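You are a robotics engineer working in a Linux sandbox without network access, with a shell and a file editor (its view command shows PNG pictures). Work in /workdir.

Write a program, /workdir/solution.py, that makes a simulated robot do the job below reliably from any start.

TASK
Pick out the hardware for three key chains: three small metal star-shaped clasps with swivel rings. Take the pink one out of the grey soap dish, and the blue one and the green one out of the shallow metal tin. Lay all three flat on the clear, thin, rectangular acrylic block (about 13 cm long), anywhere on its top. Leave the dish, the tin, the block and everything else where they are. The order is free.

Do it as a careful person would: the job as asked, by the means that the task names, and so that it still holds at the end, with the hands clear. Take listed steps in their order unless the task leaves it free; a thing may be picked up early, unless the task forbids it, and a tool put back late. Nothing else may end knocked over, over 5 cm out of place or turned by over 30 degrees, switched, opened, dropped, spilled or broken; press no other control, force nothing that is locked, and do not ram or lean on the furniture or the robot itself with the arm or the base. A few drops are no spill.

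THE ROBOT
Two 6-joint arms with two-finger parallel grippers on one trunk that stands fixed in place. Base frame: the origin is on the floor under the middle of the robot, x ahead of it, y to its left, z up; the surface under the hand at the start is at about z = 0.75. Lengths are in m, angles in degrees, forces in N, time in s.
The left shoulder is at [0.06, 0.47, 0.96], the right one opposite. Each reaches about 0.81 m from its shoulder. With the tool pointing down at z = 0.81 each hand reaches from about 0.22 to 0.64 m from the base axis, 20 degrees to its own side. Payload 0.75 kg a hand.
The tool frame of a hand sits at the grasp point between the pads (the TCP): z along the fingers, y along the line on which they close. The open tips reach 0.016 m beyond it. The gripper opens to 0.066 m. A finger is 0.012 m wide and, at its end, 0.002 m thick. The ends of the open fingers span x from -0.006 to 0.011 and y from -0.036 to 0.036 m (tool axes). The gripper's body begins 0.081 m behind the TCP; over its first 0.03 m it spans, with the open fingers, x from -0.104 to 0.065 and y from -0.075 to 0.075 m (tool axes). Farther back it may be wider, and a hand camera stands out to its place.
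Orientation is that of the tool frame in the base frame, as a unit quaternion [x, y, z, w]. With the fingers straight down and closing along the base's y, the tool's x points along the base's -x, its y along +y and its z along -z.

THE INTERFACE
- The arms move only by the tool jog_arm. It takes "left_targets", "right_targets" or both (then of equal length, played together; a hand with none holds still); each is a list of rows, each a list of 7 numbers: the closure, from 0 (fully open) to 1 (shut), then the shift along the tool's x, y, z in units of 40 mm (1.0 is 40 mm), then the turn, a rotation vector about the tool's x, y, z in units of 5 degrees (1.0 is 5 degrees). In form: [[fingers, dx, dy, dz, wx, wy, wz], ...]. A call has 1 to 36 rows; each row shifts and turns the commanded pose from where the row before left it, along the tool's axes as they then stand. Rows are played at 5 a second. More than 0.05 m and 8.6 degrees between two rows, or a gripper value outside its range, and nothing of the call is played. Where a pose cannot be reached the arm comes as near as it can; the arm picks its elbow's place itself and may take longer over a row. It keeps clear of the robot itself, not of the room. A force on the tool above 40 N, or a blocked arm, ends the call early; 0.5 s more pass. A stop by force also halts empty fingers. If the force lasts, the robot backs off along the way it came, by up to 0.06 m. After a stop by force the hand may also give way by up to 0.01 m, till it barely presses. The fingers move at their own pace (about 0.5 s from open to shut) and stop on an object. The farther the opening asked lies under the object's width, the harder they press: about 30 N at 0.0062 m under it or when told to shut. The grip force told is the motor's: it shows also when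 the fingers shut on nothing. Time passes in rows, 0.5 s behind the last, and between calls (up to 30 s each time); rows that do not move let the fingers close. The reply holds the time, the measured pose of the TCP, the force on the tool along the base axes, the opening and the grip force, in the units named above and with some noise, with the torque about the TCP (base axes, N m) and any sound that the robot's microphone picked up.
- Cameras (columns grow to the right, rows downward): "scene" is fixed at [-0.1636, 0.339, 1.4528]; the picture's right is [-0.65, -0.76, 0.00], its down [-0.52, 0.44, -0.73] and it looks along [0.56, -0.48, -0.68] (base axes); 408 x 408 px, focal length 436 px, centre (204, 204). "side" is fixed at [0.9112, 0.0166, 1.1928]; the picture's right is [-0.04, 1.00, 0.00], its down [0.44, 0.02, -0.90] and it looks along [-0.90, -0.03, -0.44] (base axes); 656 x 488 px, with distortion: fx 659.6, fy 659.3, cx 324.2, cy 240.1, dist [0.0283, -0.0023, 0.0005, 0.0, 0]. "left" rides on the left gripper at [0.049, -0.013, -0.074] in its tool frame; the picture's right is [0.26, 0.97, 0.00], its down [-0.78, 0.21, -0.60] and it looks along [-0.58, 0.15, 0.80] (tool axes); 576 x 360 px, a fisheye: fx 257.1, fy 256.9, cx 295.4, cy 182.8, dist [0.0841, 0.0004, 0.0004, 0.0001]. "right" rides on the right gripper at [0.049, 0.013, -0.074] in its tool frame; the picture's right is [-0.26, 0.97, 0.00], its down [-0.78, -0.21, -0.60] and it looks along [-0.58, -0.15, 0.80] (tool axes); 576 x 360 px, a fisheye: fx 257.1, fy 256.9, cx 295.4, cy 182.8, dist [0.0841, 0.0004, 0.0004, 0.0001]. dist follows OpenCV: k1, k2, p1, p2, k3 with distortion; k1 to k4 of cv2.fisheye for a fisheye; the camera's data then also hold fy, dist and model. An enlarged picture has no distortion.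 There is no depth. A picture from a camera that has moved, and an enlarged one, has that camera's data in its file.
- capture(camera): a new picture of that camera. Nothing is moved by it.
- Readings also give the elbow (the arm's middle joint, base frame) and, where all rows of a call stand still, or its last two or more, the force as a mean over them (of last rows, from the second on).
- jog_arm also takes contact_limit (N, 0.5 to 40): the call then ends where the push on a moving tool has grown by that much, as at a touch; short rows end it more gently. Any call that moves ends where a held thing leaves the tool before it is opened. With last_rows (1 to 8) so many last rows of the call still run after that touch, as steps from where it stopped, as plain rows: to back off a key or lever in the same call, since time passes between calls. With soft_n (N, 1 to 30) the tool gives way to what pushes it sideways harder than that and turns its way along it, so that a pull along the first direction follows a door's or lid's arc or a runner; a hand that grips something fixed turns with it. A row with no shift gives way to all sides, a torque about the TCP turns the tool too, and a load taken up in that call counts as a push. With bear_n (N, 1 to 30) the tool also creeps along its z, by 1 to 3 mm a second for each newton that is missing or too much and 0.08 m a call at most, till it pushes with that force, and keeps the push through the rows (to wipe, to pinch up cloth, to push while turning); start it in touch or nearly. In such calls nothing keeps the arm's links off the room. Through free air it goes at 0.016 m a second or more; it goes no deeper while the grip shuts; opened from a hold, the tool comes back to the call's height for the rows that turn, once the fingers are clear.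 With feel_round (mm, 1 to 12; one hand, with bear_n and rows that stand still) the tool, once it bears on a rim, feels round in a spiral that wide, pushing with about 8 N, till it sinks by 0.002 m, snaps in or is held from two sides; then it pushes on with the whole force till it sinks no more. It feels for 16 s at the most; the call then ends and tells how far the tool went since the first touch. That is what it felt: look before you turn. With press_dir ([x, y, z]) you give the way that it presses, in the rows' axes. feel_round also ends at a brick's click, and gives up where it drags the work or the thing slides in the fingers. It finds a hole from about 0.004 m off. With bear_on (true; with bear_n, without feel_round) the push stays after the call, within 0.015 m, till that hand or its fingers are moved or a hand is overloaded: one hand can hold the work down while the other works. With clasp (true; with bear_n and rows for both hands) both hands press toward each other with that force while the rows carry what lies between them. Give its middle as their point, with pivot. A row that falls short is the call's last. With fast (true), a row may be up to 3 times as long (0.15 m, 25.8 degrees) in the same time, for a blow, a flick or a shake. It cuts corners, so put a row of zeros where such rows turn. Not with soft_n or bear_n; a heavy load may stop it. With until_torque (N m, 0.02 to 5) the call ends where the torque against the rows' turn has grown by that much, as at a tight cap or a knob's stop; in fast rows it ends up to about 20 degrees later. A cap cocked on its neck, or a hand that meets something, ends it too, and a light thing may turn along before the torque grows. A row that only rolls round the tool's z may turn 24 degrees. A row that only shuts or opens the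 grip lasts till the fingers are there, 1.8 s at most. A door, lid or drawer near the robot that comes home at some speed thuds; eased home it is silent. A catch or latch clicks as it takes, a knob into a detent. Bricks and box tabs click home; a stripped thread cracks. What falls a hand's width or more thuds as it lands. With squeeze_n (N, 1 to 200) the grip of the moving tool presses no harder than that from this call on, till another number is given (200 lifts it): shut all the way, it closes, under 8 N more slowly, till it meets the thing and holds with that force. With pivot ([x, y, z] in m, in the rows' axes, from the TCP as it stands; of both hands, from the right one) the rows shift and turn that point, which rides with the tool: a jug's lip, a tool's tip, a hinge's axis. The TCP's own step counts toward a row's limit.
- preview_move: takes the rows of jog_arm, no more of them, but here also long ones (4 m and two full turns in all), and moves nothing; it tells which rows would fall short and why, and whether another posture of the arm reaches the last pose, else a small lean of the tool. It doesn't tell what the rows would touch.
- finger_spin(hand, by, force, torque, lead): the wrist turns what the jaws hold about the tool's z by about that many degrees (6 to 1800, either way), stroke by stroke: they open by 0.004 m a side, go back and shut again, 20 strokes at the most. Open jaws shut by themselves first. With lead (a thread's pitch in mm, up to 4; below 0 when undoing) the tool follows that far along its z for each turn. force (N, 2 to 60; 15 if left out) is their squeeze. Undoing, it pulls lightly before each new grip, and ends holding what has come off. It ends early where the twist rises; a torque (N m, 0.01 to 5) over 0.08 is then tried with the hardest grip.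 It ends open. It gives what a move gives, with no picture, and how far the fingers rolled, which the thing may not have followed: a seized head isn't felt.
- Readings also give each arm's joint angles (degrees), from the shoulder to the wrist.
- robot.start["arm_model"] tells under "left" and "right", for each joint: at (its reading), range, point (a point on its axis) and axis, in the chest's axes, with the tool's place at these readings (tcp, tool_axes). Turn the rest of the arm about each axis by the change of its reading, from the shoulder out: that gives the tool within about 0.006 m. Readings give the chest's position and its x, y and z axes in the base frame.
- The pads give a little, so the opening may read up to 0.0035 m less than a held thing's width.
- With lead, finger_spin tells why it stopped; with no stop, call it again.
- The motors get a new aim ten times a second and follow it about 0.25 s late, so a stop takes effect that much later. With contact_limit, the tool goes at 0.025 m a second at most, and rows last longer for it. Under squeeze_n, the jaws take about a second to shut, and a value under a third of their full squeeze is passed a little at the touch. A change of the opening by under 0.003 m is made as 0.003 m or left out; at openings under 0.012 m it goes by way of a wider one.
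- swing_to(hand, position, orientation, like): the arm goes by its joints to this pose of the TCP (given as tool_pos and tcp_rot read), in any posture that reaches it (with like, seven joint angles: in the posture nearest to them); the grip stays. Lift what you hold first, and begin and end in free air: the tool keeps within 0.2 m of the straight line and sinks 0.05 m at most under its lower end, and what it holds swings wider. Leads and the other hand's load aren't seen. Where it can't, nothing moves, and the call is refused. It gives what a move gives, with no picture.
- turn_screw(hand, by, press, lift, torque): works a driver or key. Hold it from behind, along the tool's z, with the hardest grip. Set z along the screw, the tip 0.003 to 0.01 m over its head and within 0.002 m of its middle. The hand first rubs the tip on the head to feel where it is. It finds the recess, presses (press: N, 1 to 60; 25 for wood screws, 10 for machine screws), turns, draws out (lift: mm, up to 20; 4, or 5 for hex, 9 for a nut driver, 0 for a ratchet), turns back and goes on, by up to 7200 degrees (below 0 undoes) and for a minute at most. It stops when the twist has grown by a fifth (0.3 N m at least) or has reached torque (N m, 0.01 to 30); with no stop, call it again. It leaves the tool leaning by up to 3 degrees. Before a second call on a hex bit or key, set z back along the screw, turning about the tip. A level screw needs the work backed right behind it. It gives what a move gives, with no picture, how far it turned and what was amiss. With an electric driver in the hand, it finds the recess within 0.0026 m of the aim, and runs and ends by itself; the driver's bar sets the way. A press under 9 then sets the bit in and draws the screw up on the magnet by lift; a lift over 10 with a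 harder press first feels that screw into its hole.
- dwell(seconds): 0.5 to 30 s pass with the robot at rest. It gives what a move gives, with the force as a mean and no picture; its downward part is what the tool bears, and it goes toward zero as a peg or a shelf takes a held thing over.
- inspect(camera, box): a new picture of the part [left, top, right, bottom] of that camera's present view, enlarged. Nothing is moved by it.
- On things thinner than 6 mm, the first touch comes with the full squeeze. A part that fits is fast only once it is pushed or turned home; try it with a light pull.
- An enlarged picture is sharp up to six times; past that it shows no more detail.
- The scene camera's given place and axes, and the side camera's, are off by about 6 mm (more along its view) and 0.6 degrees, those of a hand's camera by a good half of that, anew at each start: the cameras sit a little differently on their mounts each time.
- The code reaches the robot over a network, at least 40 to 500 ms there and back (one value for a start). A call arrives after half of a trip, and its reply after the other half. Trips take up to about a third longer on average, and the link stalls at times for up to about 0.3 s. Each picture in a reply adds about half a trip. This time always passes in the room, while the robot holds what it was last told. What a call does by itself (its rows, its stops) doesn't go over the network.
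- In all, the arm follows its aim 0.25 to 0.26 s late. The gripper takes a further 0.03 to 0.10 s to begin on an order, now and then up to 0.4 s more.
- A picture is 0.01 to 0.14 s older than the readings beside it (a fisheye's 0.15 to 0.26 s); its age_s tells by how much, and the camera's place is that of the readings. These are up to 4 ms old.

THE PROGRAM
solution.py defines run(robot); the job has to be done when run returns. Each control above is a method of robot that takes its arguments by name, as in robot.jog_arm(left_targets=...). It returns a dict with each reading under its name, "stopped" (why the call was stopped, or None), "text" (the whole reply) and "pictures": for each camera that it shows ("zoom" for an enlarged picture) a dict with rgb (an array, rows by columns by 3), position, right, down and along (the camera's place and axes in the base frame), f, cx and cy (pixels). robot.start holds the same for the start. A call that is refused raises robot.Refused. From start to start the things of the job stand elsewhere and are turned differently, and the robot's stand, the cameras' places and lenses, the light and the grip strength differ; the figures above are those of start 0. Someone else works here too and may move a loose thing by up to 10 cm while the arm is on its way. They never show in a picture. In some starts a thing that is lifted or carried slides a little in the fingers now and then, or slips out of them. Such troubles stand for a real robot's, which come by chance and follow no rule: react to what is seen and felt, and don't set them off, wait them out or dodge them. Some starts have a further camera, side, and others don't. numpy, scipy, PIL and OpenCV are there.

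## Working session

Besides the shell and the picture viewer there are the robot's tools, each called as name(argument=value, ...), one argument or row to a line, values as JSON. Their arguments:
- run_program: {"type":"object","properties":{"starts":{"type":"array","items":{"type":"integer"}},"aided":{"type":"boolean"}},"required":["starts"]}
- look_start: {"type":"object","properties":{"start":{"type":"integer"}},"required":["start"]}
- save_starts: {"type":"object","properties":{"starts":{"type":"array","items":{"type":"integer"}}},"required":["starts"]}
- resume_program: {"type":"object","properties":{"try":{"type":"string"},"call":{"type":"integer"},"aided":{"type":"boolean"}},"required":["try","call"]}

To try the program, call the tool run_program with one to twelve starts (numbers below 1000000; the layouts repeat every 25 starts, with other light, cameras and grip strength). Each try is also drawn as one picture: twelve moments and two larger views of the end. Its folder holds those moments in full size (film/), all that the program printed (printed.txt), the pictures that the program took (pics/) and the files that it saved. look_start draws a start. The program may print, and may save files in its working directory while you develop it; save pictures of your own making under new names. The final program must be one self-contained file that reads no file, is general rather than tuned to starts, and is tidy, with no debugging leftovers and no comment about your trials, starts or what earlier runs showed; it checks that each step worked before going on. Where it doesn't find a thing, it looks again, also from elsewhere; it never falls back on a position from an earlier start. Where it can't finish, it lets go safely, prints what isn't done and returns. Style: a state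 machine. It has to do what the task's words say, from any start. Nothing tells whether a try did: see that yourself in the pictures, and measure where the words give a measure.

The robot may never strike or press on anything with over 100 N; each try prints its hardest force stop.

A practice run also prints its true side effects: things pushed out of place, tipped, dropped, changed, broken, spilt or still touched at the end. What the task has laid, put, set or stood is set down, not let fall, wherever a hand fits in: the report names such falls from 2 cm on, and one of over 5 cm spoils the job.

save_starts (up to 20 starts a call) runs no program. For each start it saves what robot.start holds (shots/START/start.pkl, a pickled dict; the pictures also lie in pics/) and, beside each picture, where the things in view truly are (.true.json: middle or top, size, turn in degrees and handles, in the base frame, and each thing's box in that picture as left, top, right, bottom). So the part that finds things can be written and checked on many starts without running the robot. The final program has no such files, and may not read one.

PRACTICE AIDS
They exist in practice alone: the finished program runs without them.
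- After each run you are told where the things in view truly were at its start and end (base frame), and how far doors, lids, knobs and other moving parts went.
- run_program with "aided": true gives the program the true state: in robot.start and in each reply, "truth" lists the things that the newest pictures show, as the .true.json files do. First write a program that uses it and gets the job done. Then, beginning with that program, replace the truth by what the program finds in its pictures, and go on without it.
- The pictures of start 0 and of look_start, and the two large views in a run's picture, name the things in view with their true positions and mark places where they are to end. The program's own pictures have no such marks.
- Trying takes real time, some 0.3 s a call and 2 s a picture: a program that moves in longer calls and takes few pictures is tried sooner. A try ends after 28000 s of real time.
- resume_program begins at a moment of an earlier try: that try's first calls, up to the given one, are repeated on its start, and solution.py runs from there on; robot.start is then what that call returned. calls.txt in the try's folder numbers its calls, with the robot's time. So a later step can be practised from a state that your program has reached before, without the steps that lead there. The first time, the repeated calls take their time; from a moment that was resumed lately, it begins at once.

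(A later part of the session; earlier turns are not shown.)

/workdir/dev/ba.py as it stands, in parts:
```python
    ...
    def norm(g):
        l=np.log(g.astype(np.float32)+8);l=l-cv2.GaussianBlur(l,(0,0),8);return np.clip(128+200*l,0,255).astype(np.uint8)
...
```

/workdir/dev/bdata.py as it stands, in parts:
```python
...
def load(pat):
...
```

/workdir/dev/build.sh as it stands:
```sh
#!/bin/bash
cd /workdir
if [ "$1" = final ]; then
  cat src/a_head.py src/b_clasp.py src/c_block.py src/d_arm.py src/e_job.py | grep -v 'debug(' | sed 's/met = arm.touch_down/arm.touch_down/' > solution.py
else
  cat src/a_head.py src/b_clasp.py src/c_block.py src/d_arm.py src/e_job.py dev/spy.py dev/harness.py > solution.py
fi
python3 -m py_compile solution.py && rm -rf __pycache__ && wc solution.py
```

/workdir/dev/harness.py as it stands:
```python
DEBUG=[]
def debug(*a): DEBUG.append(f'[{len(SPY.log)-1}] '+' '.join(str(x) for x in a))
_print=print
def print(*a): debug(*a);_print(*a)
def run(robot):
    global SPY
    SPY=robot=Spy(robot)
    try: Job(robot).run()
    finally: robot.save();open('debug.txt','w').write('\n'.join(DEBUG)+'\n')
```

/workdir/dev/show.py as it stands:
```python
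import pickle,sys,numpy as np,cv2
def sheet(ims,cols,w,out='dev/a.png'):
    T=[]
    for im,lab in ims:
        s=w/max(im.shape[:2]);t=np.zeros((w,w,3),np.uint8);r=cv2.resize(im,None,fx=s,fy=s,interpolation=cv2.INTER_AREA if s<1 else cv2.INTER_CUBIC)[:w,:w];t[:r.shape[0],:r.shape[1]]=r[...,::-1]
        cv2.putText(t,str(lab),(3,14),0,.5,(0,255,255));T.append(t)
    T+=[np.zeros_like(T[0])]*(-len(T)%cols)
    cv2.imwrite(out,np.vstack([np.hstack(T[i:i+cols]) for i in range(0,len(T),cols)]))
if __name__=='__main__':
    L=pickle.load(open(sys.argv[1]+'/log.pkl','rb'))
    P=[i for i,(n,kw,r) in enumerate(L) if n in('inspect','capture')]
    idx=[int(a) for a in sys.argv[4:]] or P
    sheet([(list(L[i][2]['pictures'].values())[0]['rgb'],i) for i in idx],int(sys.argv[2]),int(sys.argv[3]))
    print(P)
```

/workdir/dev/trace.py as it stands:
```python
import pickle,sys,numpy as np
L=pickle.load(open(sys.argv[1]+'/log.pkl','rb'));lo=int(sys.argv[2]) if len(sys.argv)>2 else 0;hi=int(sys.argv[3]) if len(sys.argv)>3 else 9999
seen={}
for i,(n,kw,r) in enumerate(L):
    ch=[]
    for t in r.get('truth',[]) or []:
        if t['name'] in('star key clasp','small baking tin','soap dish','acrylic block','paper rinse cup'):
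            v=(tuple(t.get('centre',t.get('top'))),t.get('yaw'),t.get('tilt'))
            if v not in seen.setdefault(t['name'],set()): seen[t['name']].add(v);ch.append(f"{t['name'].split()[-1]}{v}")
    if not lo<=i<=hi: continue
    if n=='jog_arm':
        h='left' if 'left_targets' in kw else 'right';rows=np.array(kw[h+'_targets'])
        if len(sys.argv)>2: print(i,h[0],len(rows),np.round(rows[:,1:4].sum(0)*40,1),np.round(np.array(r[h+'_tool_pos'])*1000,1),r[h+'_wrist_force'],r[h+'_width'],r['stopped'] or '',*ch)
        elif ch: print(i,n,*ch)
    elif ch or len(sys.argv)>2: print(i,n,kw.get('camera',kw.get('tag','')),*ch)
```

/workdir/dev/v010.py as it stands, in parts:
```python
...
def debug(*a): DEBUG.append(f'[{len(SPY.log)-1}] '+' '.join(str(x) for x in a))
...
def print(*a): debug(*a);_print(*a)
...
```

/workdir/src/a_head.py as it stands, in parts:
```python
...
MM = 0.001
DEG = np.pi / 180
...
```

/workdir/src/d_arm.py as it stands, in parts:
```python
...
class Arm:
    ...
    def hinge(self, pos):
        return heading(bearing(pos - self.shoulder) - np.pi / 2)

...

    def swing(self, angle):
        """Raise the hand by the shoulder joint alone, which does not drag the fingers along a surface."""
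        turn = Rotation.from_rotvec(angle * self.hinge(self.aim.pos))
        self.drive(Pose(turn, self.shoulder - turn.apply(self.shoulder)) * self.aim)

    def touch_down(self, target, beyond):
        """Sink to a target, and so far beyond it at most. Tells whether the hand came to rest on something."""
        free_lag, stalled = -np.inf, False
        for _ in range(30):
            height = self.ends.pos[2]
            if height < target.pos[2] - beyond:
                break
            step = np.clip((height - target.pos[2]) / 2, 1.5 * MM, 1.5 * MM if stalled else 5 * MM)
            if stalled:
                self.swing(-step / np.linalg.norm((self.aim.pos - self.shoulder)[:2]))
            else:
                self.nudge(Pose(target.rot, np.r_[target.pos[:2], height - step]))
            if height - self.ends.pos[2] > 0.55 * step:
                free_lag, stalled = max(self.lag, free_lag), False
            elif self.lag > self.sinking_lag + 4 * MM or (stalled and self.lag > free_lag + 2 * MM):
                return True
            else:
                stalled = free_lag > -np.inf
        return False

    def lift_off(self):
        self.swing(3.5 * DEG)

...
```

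```bash
cd /workdir; for s in 7 4 5; do echo == $s; cat runs/011_start$s/debug.txt; done; python3 dev/trace.py runs/011_start4 | tail -30 | cut -c1-200
```

```text
== 7
[4] fingers left [-4.6 -1.6  0.3] 0.79 0
[6] fingers right [ 9.3  1.2 -6. ] 0.7 0
[8] pick blue [320.  188.3] 57  [0.37 0.64 0.57] -> 0
[22]   wide [251.9 -16.9 759. ] -72 [ 39.  42. 131. 106.]
[24]   wide [252.2 -17.8 759. ] -72 [ 38.  27.  95. 143.]
[47] grip blue skew [-0.2  0.7  2. ] yaw -106 miss [-0.3 -0.7  0.2] True
[51]   held 0.0194 0.96 [-0.5 -0.1 -0.3] [3. 0.] 1
[63]   hover [ 69.  40.  57. 157.] [-1.3  3.8] 0 []
[63]   held 0.0194 0.95 [-1.  -0.1  0.4] [4. 1.] 1
[63]   place [-0.4 -8. ] yaw -143 lean 0 shift 4.1
[79]   wide [255.3 -21.  759. ] -72 [ 37.  44. 127. 128.]
[80]   laid blue 0.97 [-3.7 -8. ] edge 5.0 clear 100.0
[82] pick green [316.7 237.6] -59  [0.33 0.56 0.52 0.48] -> 0
[84]   wide [255.3 -21.  759. ] -72 [ 34.  41. 136. 109.]
[85]   laid blue 0.97 [-3.7 -8.3] edge 4.7 clear 100.0
[96] grip, green clasp: the clasp is not where it was
[99] pick green [328.1 161. ] 1  [0.33 0.61 0.79 0.54] -> 0
[101]   wide [255.3 -21.  759. ] -72 [ 34.  44. 121. 100.]
[102]   laid blue 0.97 [-3.6 -8.2] edge 4.8 clear 100.0
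[125] grip green skew [0.  0.4 2. ] yaw -53 miss [ 0.6 -0.6 -1.7] True
[129]   held 0.0255 0.82 [ 0.3 -0.2 -2.7] [-1.  2.] -1
[142]   hover [ 62.  48. 111.  43.] [-0.6  1.9] -2 [[1.1, 0.9]]
[142]   held 0.0255 0.87 [-0.1 -0.2 -1.7] [1. 1.] -1
[142]   place [-42.7  -5.8] yaw -78 lean 0 shift 4.3
[156]   wide [252.7 -21.5 759. ] -69 [ 35.  39.  70. 138.]
[157]   laid blue 0.97 [-3.6 -8.4] edge 4.6 clear 100.0
[157]   laid green 0.97 [-43.5  -4.8] edge 5.1 clear 10.2
[162] pick pink [ 296.2 -186.9] -65  [0.64 0.75 0.91 1.37] -> 0
[176]   wide [265.  -14.2 759. ] -72 [ 49.  57. 145. 143.]
[177]   laid blue 0.97 [-2.9 -8.4] edge 4.6 clear 100.0
[177]   laid green 0.97 [-42.8  -5.2] edge 5.2 clear 10.0
[199] grip pink skew [ 3.2  2.1 -1.3] yaw 61 miss [-0.6  0.1 -1.7] True
[203]   held 0.0255 0.94 [-1.9  0.  -1.6] [ 2. -1.] 4
[213]   hover [32. 63. 53. 93.] [-3.5 -2.2] 0 [[-0.1, -0.7], [-0.9, 1.7]]
[213]   held 0.0251 0.95 [-2.3  0.1 -3.2] [ 0. -1.] 5
[213]   place [29.6 -3.8] yaw 96 lean 0 shift 4.4
[228]   wide [259.8 -15.3 759. ] -72 [ 46.  43. 128. 138.]
[229]   laid blue 0.97 [-2.6 -6.6] edge 6.4 clear 100.0
[229]   laid green 0.97 [-42.5  -3.2] edge 3.4 clear 10.0
[229]   laid pink 0.98 [30.6 -3. ] edge 5.0 clear 9.3
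[230] All three clasps lie on the block.
== 4
[4] fingers left [1.  2.5 6. ] 0.82 0
[6] fingers right [-0.2 -1.7 -3.5] 0.82 0
[8] pick blue [358.9 128.8] 58  [0.38 0.76 0.57] -> 0
[22]   wide [296.5 -32.4 759. ] 54 [ 59.  38. 130.  86.]
[24]   wide [291.6 -28.8 759. ] 54 [ 53.  40. 114. 111.]
[45] grip blue skew [ 3.5 -1.5  0.3] yaw -106 miss [-0.9  3.4 -0.2] True
[49]   held 0.019 0.96 [-1.6  0.1 -0.5] [2. 0.] -2
[61]   hover [  1.  64. 157.  -2.] [ 1.9 -7.6] 0 []
[61]   held 0.019 0.95 [-2.1  0.1 -0.3] [3. 2.] -2
[61]   place [3.4 7.5] yaw 162 lean 0 shift 8.1
[65]   hover [ 34.  17. 122.  27.] [3.7 3.5] 1 []
[65]   held 0.019 0.95 [-2.1  0.1 -0.2] [4. 2.] -1
[65]   place [3.4 7.5] yaw 163 lean 0 shift 5.0
[71]   hover [-4. 57. 93. 43.] [-3.2 -2.6] -2 []
[71]   held 0.019 0.95 [-2.2  0.1 -0. ] [4. 2.] -2
[71]   place [3.4 7.5] yaw 161 lean 0 shift 3.8
[87]   wide [294.8 -31.1 759. ] 54 [ 66.  29. 130.  90.]
[88]   laid blue 0.98 [-0.6  5.6] edge 7.4 clear 100.0
[90] pick green [367.7 190.6] -61  [0.33 0.51 0.53 0.48] -> 0
[92]   wide [294.8 -31.1 759. ] 54 [ 62.  33. 130.  31.]
[93]   laid blue 0.98 [-0.6  5.8] edge 7.2 clear 100.0
[119] grip green skew [ 4.  -1.6  0.2] yaw -114 miss [-0.6 -0.2 -1.5] True
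[123]   held 0.0252 0.86 [-2.7  0.  -1.3] [ 1. -1.] -7
[135]   hover [49. -0. 29. 49.] [2.  4.7] 2 [[1.4, -8.2]]
[135]   held 0.0252 0.87 [-3.1  0.  -0.9] [ 1. -1.] -7
[135]   place [41.5  5. ] yaw -143 lean 0 shift 3.6
[148]   wide [294.9 -27.3 759. ] 54 [ 60.  24. 107. 126.]
[149]   laid blue 0.98 [3.8 4.8] edge 7.8 clear 100.0
[149]   laid green 0.97 [45.7  0.6] edge 1.8 clear 9.8
[154] pick pink [ 343.5 -222.5] -61  [0.66 0.71 0.82 1.37] -> 0
[168]   wide [299.6 -34.4 759. ] 54 [37. 30. 92. 25.]
[170]   wide [303.2 -29.6 759. ] 57 [57.  2. 83. 32.]
[171]   laid blue 0.98 [2.4 5.8] edge 7.2 clear 100.0
[171]   laid green 0.97 [43.6  2. ] edge 3.0 clear 9.3
[194] grip pink skew [ 0.5  0.3 -4.2] yaw -119 miss [ 1.8 -0.8 -1.1] True
[208] grip pink skew [ 0.5  0.3 -4.2] yaw -119 miss [ 0.7 -0.1 -0.9] True
[212]   held 0.0252 0.86 [ 0.3 -0.4 -2. ] [2. 1.] -1
[219] carry, pink clasp: the right arm was stopped: stopped in row 3 (right hand): the held thing left the tool; the commanded pose is now the measured one
[224] pick pink [ 304.3 -136.9] 51  [0.32 0.41 0.36 0.61] -> 0
[226]   wide [293.6 -32.5 759. ] 54 [36. 38. 53. 72.]
[227]   laid blue 0.98 [3.3 6.5] edge 6.5 clear 100.0
[227]   laid green 0.97 [44.4  2.6] edge 3.7 clear 8.9
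[248] grip pink skew [ 0.2  0.6 -4.4] yaw 178 miss [-0.1 -0.4 -0.6] True
[252]   held 0.0252 0.92 [-0.4 -0.5 -0.3] [1. 1.] -1
[260]   hover [  5.  51. 120.  85.] [-2.1  4. ] 0 [[1.4, -1.6], [1.6, -1.2]]
[260]   held 0.0252 0.89 [-0.1 -0.2 -0.9] [1. 1.] -1
[260]   place [-43.9  -5.8] yaw -180 lean 0 shift 2.9
[275]   wide [298.8 -39.1 759. ] 54 [29. 37. 63. 58.]
[276]   laid blue 0.98 [4.2 6.8] edge 6.2 clear 100.0
[276]   laid green 0.97 [45.4  3.1] edge 3.1 clear 9.0
[276]   laid pink 0.97 [-41.8  -4.6] edge 7.5 clear 7.0
[277] All three clasps lie on the block.
== 5
[4] fingers left [-2.3  3.9  2.3] 0.78 0
[6] fingers right [ 2.4 -3.6 -1.2] 0.67 0
[8] pick blue [315.4 211.7] 65  [0.41 0.61 0.61] -> 0
[22]   wide [245.3 -25.9 759. ] -87 [ 31.  52. 120. 100.]
[24]   wide [247.3 -25.8 759. ] -87 [ 33.  50. 129. 125.]
[46] grip blue skew [-2.3 -0.7 -6.6] yaw -107 miss [-0.3 -0.4 -0.1] True
[50]   held 0.0194 0.96 [-0.7  0.1 -0.5] [3. 0.] 1
[63]   hover [ 58.  38.  38. 142.] [-4.   0.9] 0 []
[63]   held 0.0194 0.95 [-1.2  0.1 -0. ] [3. 1.] 1
[63]   place [-1.7 -8.2] yaw -160 lean 0 shift 3.7
[79]   wide [247.2 -24.8 759. ] -87 [ 35.  49. 122. 120.]
[80]   laid blue 0.97 [ 0.5 -7.7] edge 5.3 clear 100.0
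[82] pick green [327.7 249.5] -61  [0.34 0.47 0.55 0.52] -> 0
[84]   wide [247.2 -25.8 759. ] -87 [ 34.  40. 114.  98.]
[85]   laid blue 0.97 [ 0.6 -8. ] edge 5.0 clear 100.0
[109] grip green skew [-1.9 -0.8 -6.1] yaw -114 miss [-0.7 -0.9 -1.8] True
[113]   held 0.0174 0.8 [-11.2   0.2  -2.2] [2. 0.] -29
[126]   hover [ 61.   0. 107.  37.] [-5.  -1.1] -1 []
[126]   held 0.0174 0.81 [-11.7   0.2  -1.5] [ 2. -1.] -29
[126]   place [-42.6  -4. ] yaw -131 lean 0 shift 3.8
[142]   wide [250.3 -27.4 759. ] -87 [ 36.  51. 130. 108.]
[143]   laid blue 0.97 [ 1.1 -7.8] edge 5.2 clear 100.0
[143]   laid green 0.98 [-43.2  -5.2] edge 5.3 clear 11.0
[148] pick pink [ 285.7 -177.9] -63  [0.62 0.75 0.9  1.37] -> 0
[162]   wide [242.1 -41.9 759. ] -87 [ 36.  46. 141. 133.]
[163]   laid blue 0.97 [-0.2 -6.1] edge 6.9 clear 100.0
[163]   laid green 0.97 [-43.9  -3.8] edge 4.5 clear 10.4
[184] grip pink skew [ 1.  -0.7 -1.2] yaw 61 miss [ 1.4 -1.3 -0.8] True
[188]   held 0.0264 0.95 [ 1.7  0.4 -0.9] [1. 1.] 1
[198]   hover [-27.  58.  46.  73.] [-0.  1.] 0 [[-0.1, -0.5], [0.4, 1.2]]
[198]   held 0.0264 0.96 [ 1.9  0.4 -0.8] [-0.  1.] 1
[198]   place [32.9 -6.2] yaw 86 lean 0 shift 1.5
[214]   wide [244.4 -43.4 759. ] -87 [ 39.  43. 128. 119.]
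[215]   laid blue 0.97 [ 0.2 -8. ] edge 5.0 clear 100.0
[215]   laid green 0.97 [-43.5  -5.8] edge 4.9 clear 10.4
[215]   laid pink 0.98 [31.  -8.4] edge 2.6 clear 5.7
[216] All three clasps lie on the block.
144 jog_arm clasp((0.323, 0.004, 0.761), -112.0, 0)
195 jog_arm clasp((0.338, -0.218, 0.761), -95.0, 1)
209 jog_arm clasp((0.339, -0.218, 0.761), -94.0, 1) dish((0.34, -0.219, 0.762), 0.0, 0)
210 jog_arm clasp((0.339, -0.218, 0.761), -95.0, 1)
211 jog_arm clasp((0.342, -0.215, 0.769), -95.0, 2)
213 jog_arm clasp((0.34, -0.216, 0.788), -95.0, 2)
214 jog_arm clasp((0.34, -0.216, 0.789), -95.0, 2)
215 jog_arm clasp((0.341, -0.204, 0.797), -90.0, 2)
216 jog_arm clasp((0.331, -0.188, 0.794), -76.0, 0)
217 jog_arm clasp((0.319, -0.167, 0.79), -57.0, 1)
218 jog_arm clasp((0.306, -0.138, 0.791), -41.0, 0)
219 jog_arm clasp((0.304, -0.135, 0.752), 21.0, 0)
249 jog_arm clasp((0.304, -0.136, 0.752), 22.0, 0)
251 jog_arm clasp((0.307, -0.134, 0.757), 22.0, 1)
253 jog_arm clasp((0.305, -0.134, 0.782), 22.0, 1)
254 jog_arm clasp((0.306, -0.133, 0.782), 22.0, 1)
255 jog_arm clasp((0.304, -0.123, 0.789), 23.0, 1)
256 jog_arm clasp((0.294, -0.1, 0.791), 24.0, 1)
257 jog_arm clasp((0.278, -0.074, 0.785), 25.0, 0)
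258 jog_arm clasp((0.277, -0.074, 0.781), 25.0, 0)
261 jog_arm clasp((0.276, -0.073, 0.775), 25.0, 0)
262 jog_arm clasp((0.277, -0.071, 0.77), 25.0, 0)
263 jog_arm clasp((0.277, -0.069, 0.767), 25.0, 1)
264 jog_arm clasp((0.277, -0.069, 0.765), 25.0, 1)
265 jog_arm clasp((0.276, -0.071, 0.763), 25.0, 0)
266 jog_arm clasp((0.276, -0.073, 0.761), 25.0, 0)
267 jog_arm clasp((0.276, -0.072, 0.761), 25.0, 0)
269 jog_arm block((0.296, -0.031, 0.759), 55.0, None) block((0.296, -0.031, 0.754), 55.0, 0)
270 jog_arm clasp((0.277, -0.072, 0.761), 25.0, 0)
271 jog_arm block((0.297, -0.031, 0.759), 55.0, None) block((0.297, -0.031, 0.754), 55.0, 0)
```

View /workdir/runs/011_start4/film.png

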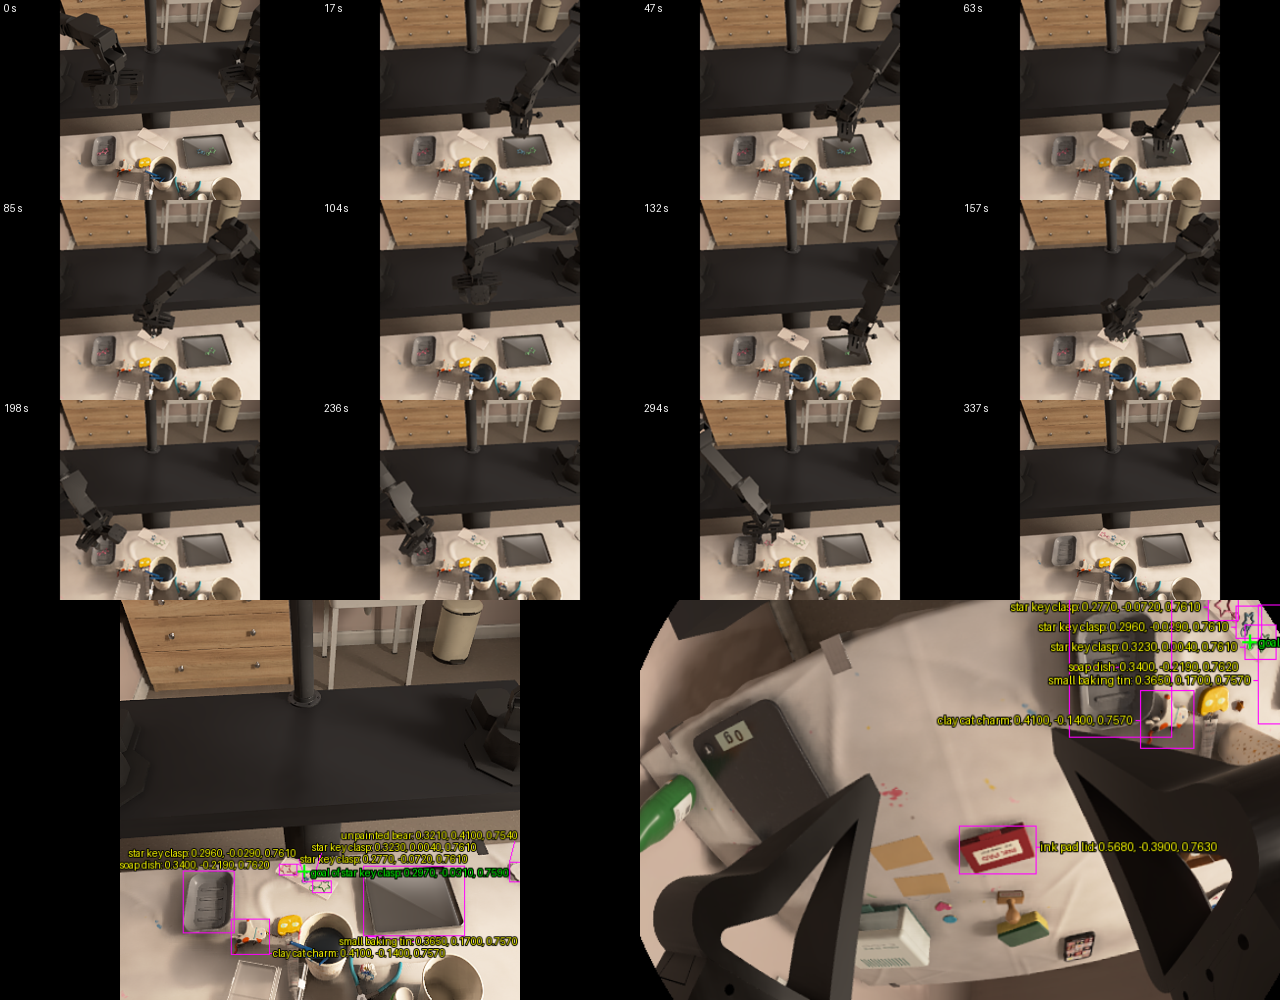

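```bash
cd /workdir; python3 dev/show.py runs/011_start4 3 520 92 168 170 171 226 275; python3 dev/trace.py runs/011_start5 | cut -c1-200 | grep -n tin; python3 dev/trace.py runs/011_start5 100 114 | cut -c1-220
```

```text
[4, 6, 8, 11, 13, 15, 17, 19, 22, 24, 25, 28, 30, 32, 34, 36, 40, 45, 49, 61, 65, 71, 87, 88, 90, 92, 93, 96, 98, 100, 102, 104, 110, 119, 123, 135, 148, 149, 151, 154, 157, 159, 161, 163, 165, 168, 170, 171, 174, 176, 178, 180, 182, 186, 194, 198, 208, 212, 224, 226, 227, 230, 232, 234, 236, 238, 241, 248, 252, 260, 275, 276]
1:0 start  clasp((0.288, -0.169, 0.761), -95.0, 1) block((0.238, -0.034, 0.759), 92.0, None) clasp((0.321, 0.196, 0.756), -90.0, 0) clasp((0.32, 0.246, 0.756), -90.0, 0) tin((0.32, 0.22, 0.757), -90.0, 
5:47 jog_arm clasp((0.32, 0.196, 0.756), -91.0, 0) clasp((0.324, 0.244, 0.756), -90.0, 0) tin((0.324, 0.218, 0.757), -90.0, 0)
27:110 jog_arm clasp((0.319, 0.236, 0.756), -61.0, 0) tin((0.331, 0.214, 0.757), -90.0, 0)
100 inspect left
101 l 1 [-1.   0.8  4.9] [322.3 248.4 781.3] [1.8, -2.0, 4.9] 0.0356 
102 l 1 [ 0.1 -0.2  4.9] [320.8 249.4 775.4] [-1.1, 0.1, 5.8] 0.0356 
103 l 1 [-0.3  1.5  1.9] [321.2 249.1 773.7] [-2.8, 1.6, 5.5] 0.0356 
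104 l 1 [-0.1  1.   1.5] [323.3 248.7 772.1] [-0.9, -0.5, 5.3] 0.0356 
105 l 1 [-0.4 -1.1  1.5] [323.6 248.7 771.1] [2.4, -0.8, 5.7] 0.0356 
106 l 1 [-0.5 -1.4  1.5] [322.9 248.7 770.4] [0.8, 1.4, 7.3] 0.0354 
107 l 1 [ 0.3 -0.8  1.5] [322.9 248.7 770.3] [0.3, 1.8, 11.3] 0.0356 
108 l 1 [ 0.3 -0.8  1.5] [322.8 248.7 770.3] [-4.3, 6.0, 15.4] 0.0354 
109 inspect left
110 l 5 [0. 0. 0.] [321.9 248.1 770.3] [1.6, 0.5, 18.7] 0.0174  clasp((0.319, 0.236, 0.756), -61.0, 0) tin((0.331, 0.214, 0.757), -90.0, 0)
111 l 5 [0. 0. 0.] [322.  248.  770.3] [1.6, 0.4, 18.2] 0.0176 
112 l 1 [ -3.5   9.7 -21.5] [324.1 245.7 775.2] [6.9, -6.9, -8.6] 0.0174  clasp((0.322, 0.234, 0.761), -61.0, 1)
113 inspect left clasp((0.322, 0.233, 0.762), -61.0, 1)
114 l 1 [  0.3   0.2 -22.5] [324.  247.4 797.3] [3.0, -3.0, -8.2] 0.0174  clasp((0.321, 0.235, 0.783), -62.0, 1)
```

View /workdir/dev/a.png

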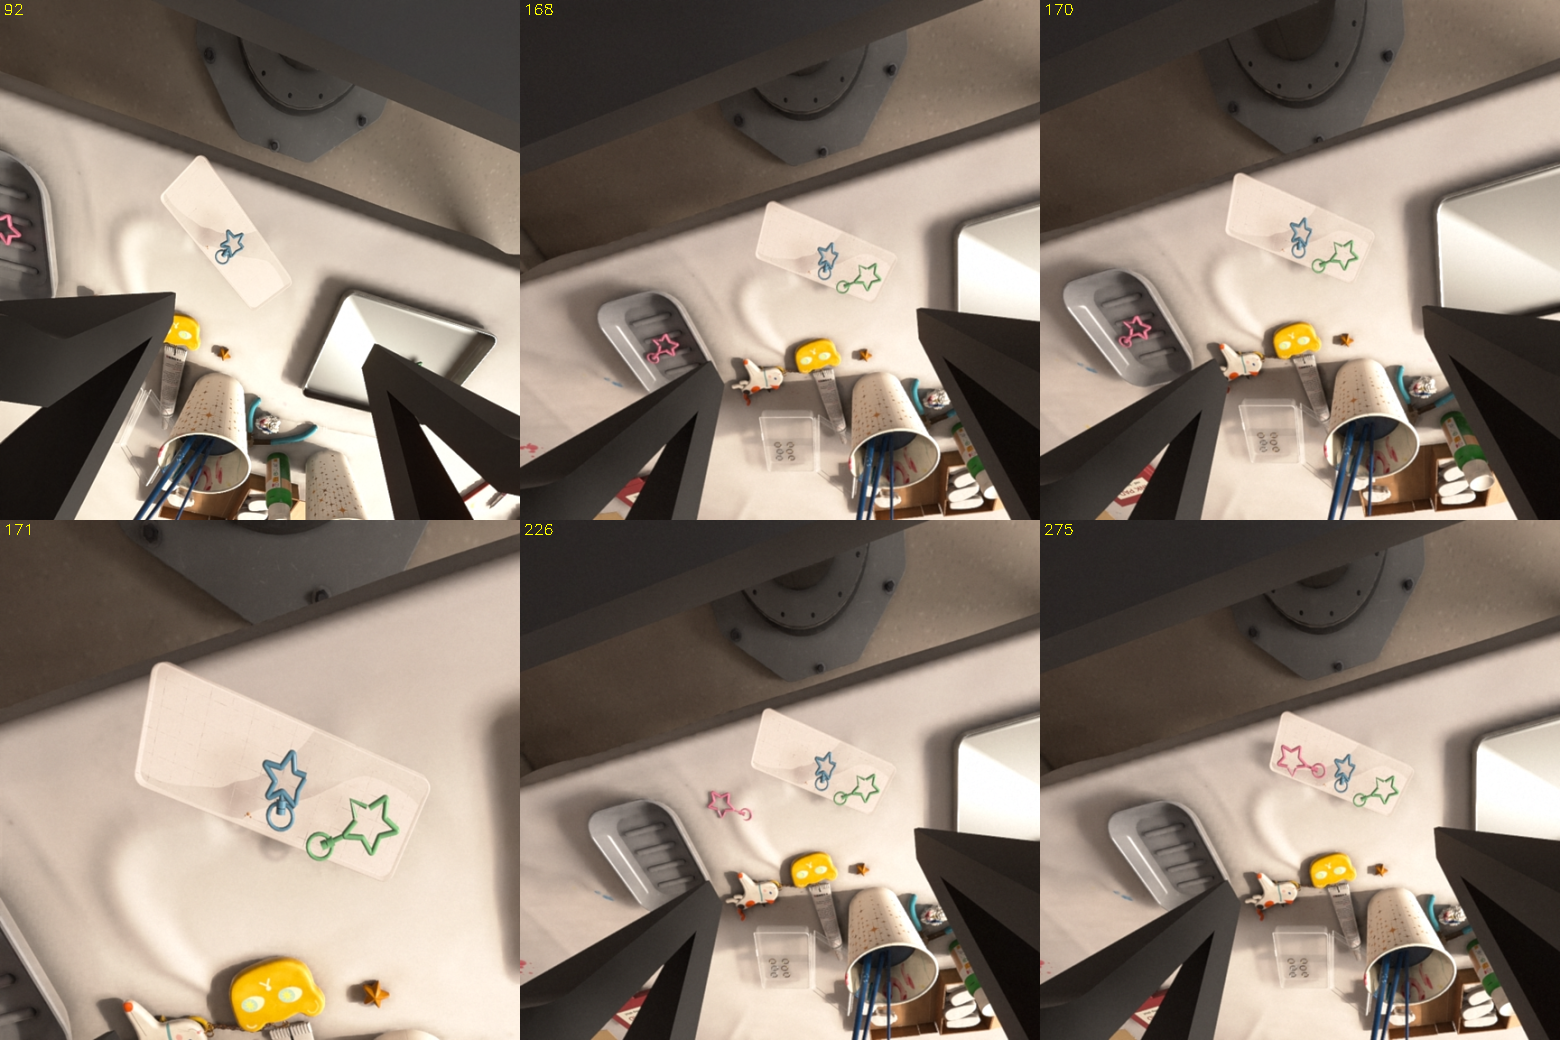

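```bash
cd /workdir; cat dev/summ.py; cat > dev/summ.py <<'E'
import pickle,sys,glob,re,numpy as np
for d in sorted(sum((glob.glob(a) for a in sys.argv[1:]),[])):
    L=pickle.load(open(d+'/log.pkl','rb'))
    first={};last={};zmax=0;fmax=0
    for n,kw,r in L:
        for t in r.get('truth') or []:
            if t['name']=='star key clasp': zmax=max(zmax,t['centre'][2])
            elif t['name'] in('small baking tin','soap dish','acrylic block') and 'centre' in t:
                first.setdefault(t['name'],t);last[t['name']]=t
        if n=='jog_arm':
            h='left' if 'left_targets' in kw else 'right';fmax=max(fmax,np.linalg.norm(r[h+'_wrist_force']))
    D=open(d+'/debug.txt').read()
    sh=' '.join(f"{k.split()[-1]} {np.linalg.norm(np.subtract(first[k]['centre'],last[k]['centre']))*1000:.0f}/{last[k]['yaw']-first[k]['yaw']:.0f}" for k in sorted(first))
    held=re.findall(r'grip (\w+) skew.*\n.*held (\S+) (\S+) \[ *(\S+) .*\] (\S+)\n',D)
    laid=re.findall(r'laid (\w+) .* edge (\S+) clear (\S+)',D)[-3:]
    print(d[5:],len(L),'zmax',zmax,'F',round(fmax),sh,'|',' '.join(f"{c[0]}:{float(w)*1000:.1f},{x},{a}" for c,w,l,x,a in held),'|',' '.join(f"{c[0]}:{e}/{cl[:4]}" for c,e,cl in laid))
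    for l in D.splitlines():
        if 'clasp:' in l or 'Not on' in l: print('     ',l[:150])
E
python3 dev/summ.py 'runs/011*'
```

```text
import json,glob,pickle,sys,os
for s in sorted(int(x) for x in os.listdir('shots')):
    d=pickle.load(open(f'shots/{s}/start.pkl','rb'))
    th={}
    for f in glob.glob(f'shots/{s}/pics/*.true.json'):
        for t in json.load(open(f))['things']:
            th[(t['name'],tuple(t.get('centre',t.get('top'))))]=t
    print('== start',s,list(d['pictures']),d['left_tool_pos'],d['right_tool_pos'],d['chest position'], 'shoulder', d['arm_model']['left']['point'][1], 'scene', d['pictures']['scene']['position'])
    for (n,c),t in sorted(th.items()):
        if 'brush' in n or 'gate' in n or 'cap' in n: continue
        print('   ',n,c,t.get('size'),t.get('yaw'),t.get('tilt'),t.get('axis',''))
011_start0 219 zmax 0.797 F 31 block 6/1 tin 6/0 dish 3/0 | b:19.2,-0.9,1 g:25.3,0.4,0 p:26.2,1.1,1 | b:5.3/100. g:7.7/2.1 p:6.1/8.4
011_start10 224 zmax 0.796 F 33 block 1/0 tin 9/0 dish 1/0 | b:18.9,1.7,7 g:25.3,-1.2,-4 p:25.3,-0.3,-1 | b:5.5/100. g:6.0/10.0 p:5.2/5.5
011_start3 241 zmax 0.795 F 29 block 6/1 tin 8/0 dish 1/0 | b:18.9,1.7,8 g:25.2,-0.,-1 p:25.2,1.,2 | b:5.4/100. g:5.7/9.2 p:5.5/8.0
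011_start4 278 zmax 0.797 F 31 block 1/1 tin 5/0 dish 1/0 | b:19.0,-1.6,-2 g:25.2,-2.7,-7 p:25.2,0.3,-1 p:25.2,-0.4,-1 | b:6.2/100. g:3.1/9.0 p:7.5/7.0
      [219] carry, pink clasp: the right arm was stopped: stopped in row 3 (right hand): the held thing left the tool; the commanded pose is now the measure
011_start5 217 zmax 0.8 F 29 block 4/0 tin 13/0 dish 3/0 | b:19.4,-0.7,1 g:17.4,-11.2,-29 p:26.4,1.7,1 | b:5.0/100. g:4.9/10.4 p:2.6/5.7
011_start7 231 zmax 0.797 F 27 block 4/2 tin 4/0 dish 1/0 | b:19.4,-0.5,1 g:25.5,0.3,-1 p:25.5,-1.9,4 | b:6.4/100. g:3.4/10.0 p:5.0/9.3
      [96] grip, green clasp: the clasp is not where it was
```

```bash
cd /workdir; python3 - <<'E'
import re
p='src/d_arm.py';s=open(p).read()
s=s.replace('''    def swing(self, angle):
        """Raise the hand by the shoulder joint alone, which does not drag the fingers along a surface."""
        turn = Rotation.from_rotvec(angle * self.hinge(self.aim.pos))
''','''    def swing(self, rise):
        """Raise the command by the shoulder joint alone, which does not drag the fingers along a surface."""
        turn = Rotation.from_rotvec(rise / np.linalg.norm((self.aim.pos - self.shoulder)[:2]) * self.hinge(self.aim.pos))
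''')
s=s.replace("self.swing(-step / np.linalg.norm((self.aim.pos - self.shoulder)[:2]))","self.swing(-step)")
s=s.replace('''(stalled and self.lag > free_lag + 2 * MM):
                return True''','''(stalled and self.lag > free_lag + 2 * MM):
                self.swing(self.lag - self.sinking_lag / 2)     # eases the push; friction keeps the hand down
                return True''')
s=s.replace("self.swing(3.5 * DEG)","self.swing(0.06 * np.linalg.norm((self.aim.pos - self.shoulder)[:2]) + self.lag - self.sinking_lag - 3 * MM)")
open(p,'w').write(s)
E
python3 - <<'E'
import pickle
L=pickle.load(open('/workdir/runs/011_start5/log.pkl','rb'))
for t in L[0][2]['truth']:
    if t['name'] in('small baking tin','soap dish','acrylic block'): print(t)
print(L[0][2]['arm_model']['left']['point'])
E
python3 dev/trace.py runs/011_start5 184 212 | cut -c1-200
```

```text
{'name': 'acrylic block', 'top': [0.238, -0.034, 0.759], 'size': [0.116, 0.045], 'yaw': 92.0}
{'name': 'small baking tin', 'centre': [0.32, 0.22, 0.757], 'size': [0.17, 0.13, 0.014], 'yaw': -90.0, 'tilt': 0, 'foot_top_z': [0.75, 0.764]}
[[0.06, 0.47, -0.0481], [0.06, 0.47, 0.0], [0.06, 0.47, 0.0], [0.1406, 0.4171, 0.2903], [0.3023, 0.311, 0.2394], [0.3831, 0.2579, 0.214], [0.3821, 0.2586, 0.1092]]
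184 inspect right
185 r 5 [0. 0. 0.] [ 292.2 -168.   774.3] [-6.5, -12.1, 9.9] 0.0264  clasp((0.289, -0.168, 0.761), -96.0, 1) dish((0.289, -0.168, 0.762), 0.0, 0)
186 r 5 [0. 0. 0.] [ 292.2 -167.8  774.3] [-6.7, -10.3, 11.6] 0.0264 
187 r 2 [-10.6  -2.  -23.7] [ 293.9 -164.   780.4] [3.8, 6.1, -6.8] 0.0264  clasp((0.291, -0.164, 0.767), -96.0, 1) dish((0.289, -0.167, 0.762), 0.0, 0)
188 inspect right clasp((0.291, -0.164, 0.768), -96.0, 1)
189 r 1 [ -0.6  -0.2 -21.8] [ 293.5 -164.1  802.2] [0.9, 1.5, -8.4] 0.0264  clasp((0.291, -0.164, 0.789), -96.0, 2)
190 r 2 [0. 0. 0.] [ 293.6 -164.3  802.6] [1.4, 2.7, -9.5] 0.0264  clasp((0.291, -0.164, 0.79), -96.0, 2)
191 r 1 [-7.5 10.5  0.6] [ 290.1 -151.7  812.9] [-8.1, -11.1, 0.1] 0.0264  clasp((0.288, -0.152, 0.8), -93.0, 1)
192 r 2 [-12.1  21.7  10.6] [ 276.  -131.7  802.7] [-8.5, -13.1, 1.8] 0.0264  clasp((0.274, -0.132, 0.79), -88.0, 0)
193 r 2 [-21.   25.8   0.1] [ 258.2 -103.7  803.4] [-6.9, -14.2, 1.8] 0.0264  clasp((0.256, -0.104, 0.791), -80.0, 0)
194 r 2 [-30.   27.2   0.7] [235.8 -68.8 801.6] [-5.8, -14.1, 2.6] 0.0264  clasp((0.234, -0.068, 0.79), -71.0, 1)
195 r 1 [ 1.  -0.2  6.6] [235.6 -65.7 799.1] [0.2, 2.0, 4.9] 0.0264  clasp((0.234, -0.065, 0.787), -71.0, 1)
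196 r 1 [ 4.1 -0.5  4.2] [236.7 -68.6 794.8] [2.1, 4.9, 5.5] 0.0264  clasp((0.235, -0.068, 0.783), -71.0, 1)
197 r 2 [0. 0. 0.] [236.5 -69.2 794.3] [1.8, 4.1, 4.6] 0.0264  clasp((0.235, -0.068, 0.782), -71.0, 1)
198 inspect right clasp((0.235, -0.069, 0.782), -71.0, 1)
199 r 1 [-0.3 -0.1  5. ] [235.5 -71.8 787.4] [-1.6, -4.6, 4.3] 0.0264  clasp((0.234, -0.071, 0.775), -71.0, 1)
200 r 1 [-3.6 -0.4  4.8] [235.9 -70.7 781.2] [-4.3, -11.4, 4.5] 0.0264  clasp((0.234, -0.07, 0.769), -72.0, 1)
201 r 1 [-2.3 -0.   3. ] [237.  -67.4 779. ] [-2.0, -6.9, 4.5] 0.0264  clasp((0.235, -0.067, 0.767), -72.0, 1)
202 r 1 [1.  0.9 2. ] [236.3 -67.3 777.4] [-3.3, -8.9, 3.5] 0.0264  clasp((0.235, -0.067, 0.765), -71.0, 1)
203 r 1 [1.1 0.2 1.5] [235.9 -67.5 776.7] [-1.8, -2.0, 4.7] 0.0264  clasp((0.234, -0.067, 0.765), -71.0, 1)
204 r 1 [0.6 0.2 1.5] [235.3 -69.4 773.2] [-5.6, -12.0, 3.3] 0.0264  clasp((0.233, -0.069, 0.761), -71.0, 1)
205 r 1 [-1.  -0.7  1.4] [235.8 -68.2 773.3] [-2.6, -2.8, 5.7] 0.0264  clasp((0.234, -0.067, 0.761), -71.0, 1)
206 r 1 [0.6 0.2 1.5] [236.  -67.8 773.1] [0.5, -0.7, 5.8] 0.0264 
207 r 1 [0.6 0.2 1.5] [236.  -67.7 773. ] [-3.5, -9.0, 4.7] 0.0264 
208 r 5 [0. 0. 0.] [235.6 -67.5 772.9] [-1.3, -5.1, 0.0] 0.0334  clasp((0.234, -0.067, 0.761), -71.0, 0) clasp((0.235, 0.008, 0.761), -78.0, 0)
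209 r 5 [0. 0. 0.] [235.6 -67.4 773. ] [-1.6, -4.3, -0.4] 0.0334 
210 r 2 [ -9.9  -3.6 -27.2] [237.1 -64.  781.9] [6.2, 12.5, -7.5] 0.0334 
211 r 1 [  3.    1.3 -21.2] [235.  -69.5 800.5] [-0.7, -1.2, -9.0] 0.0334 
212 r 7 [   6.     4.2 -174.3] [234.1 -70.3 974.3] [-0.4, -0.9, -8.6] 0.0334 
```

```bash
cd /workdir; python3 - <<'E'
p='src/d_arm.py';s=open(p).read()
s=s.replace("self.swing(0.06 * np.linalg.norm((self.aim.pos - self.shoulder)[:2]) + self.lag - self.sinking_lag - 3 * MM)","self.swing(max(self.lag, 0) + 0.017)")
open(p,'w').write(s)
E
dev/build.sh
```

```text
 1073  5970 51094 solution.py
```

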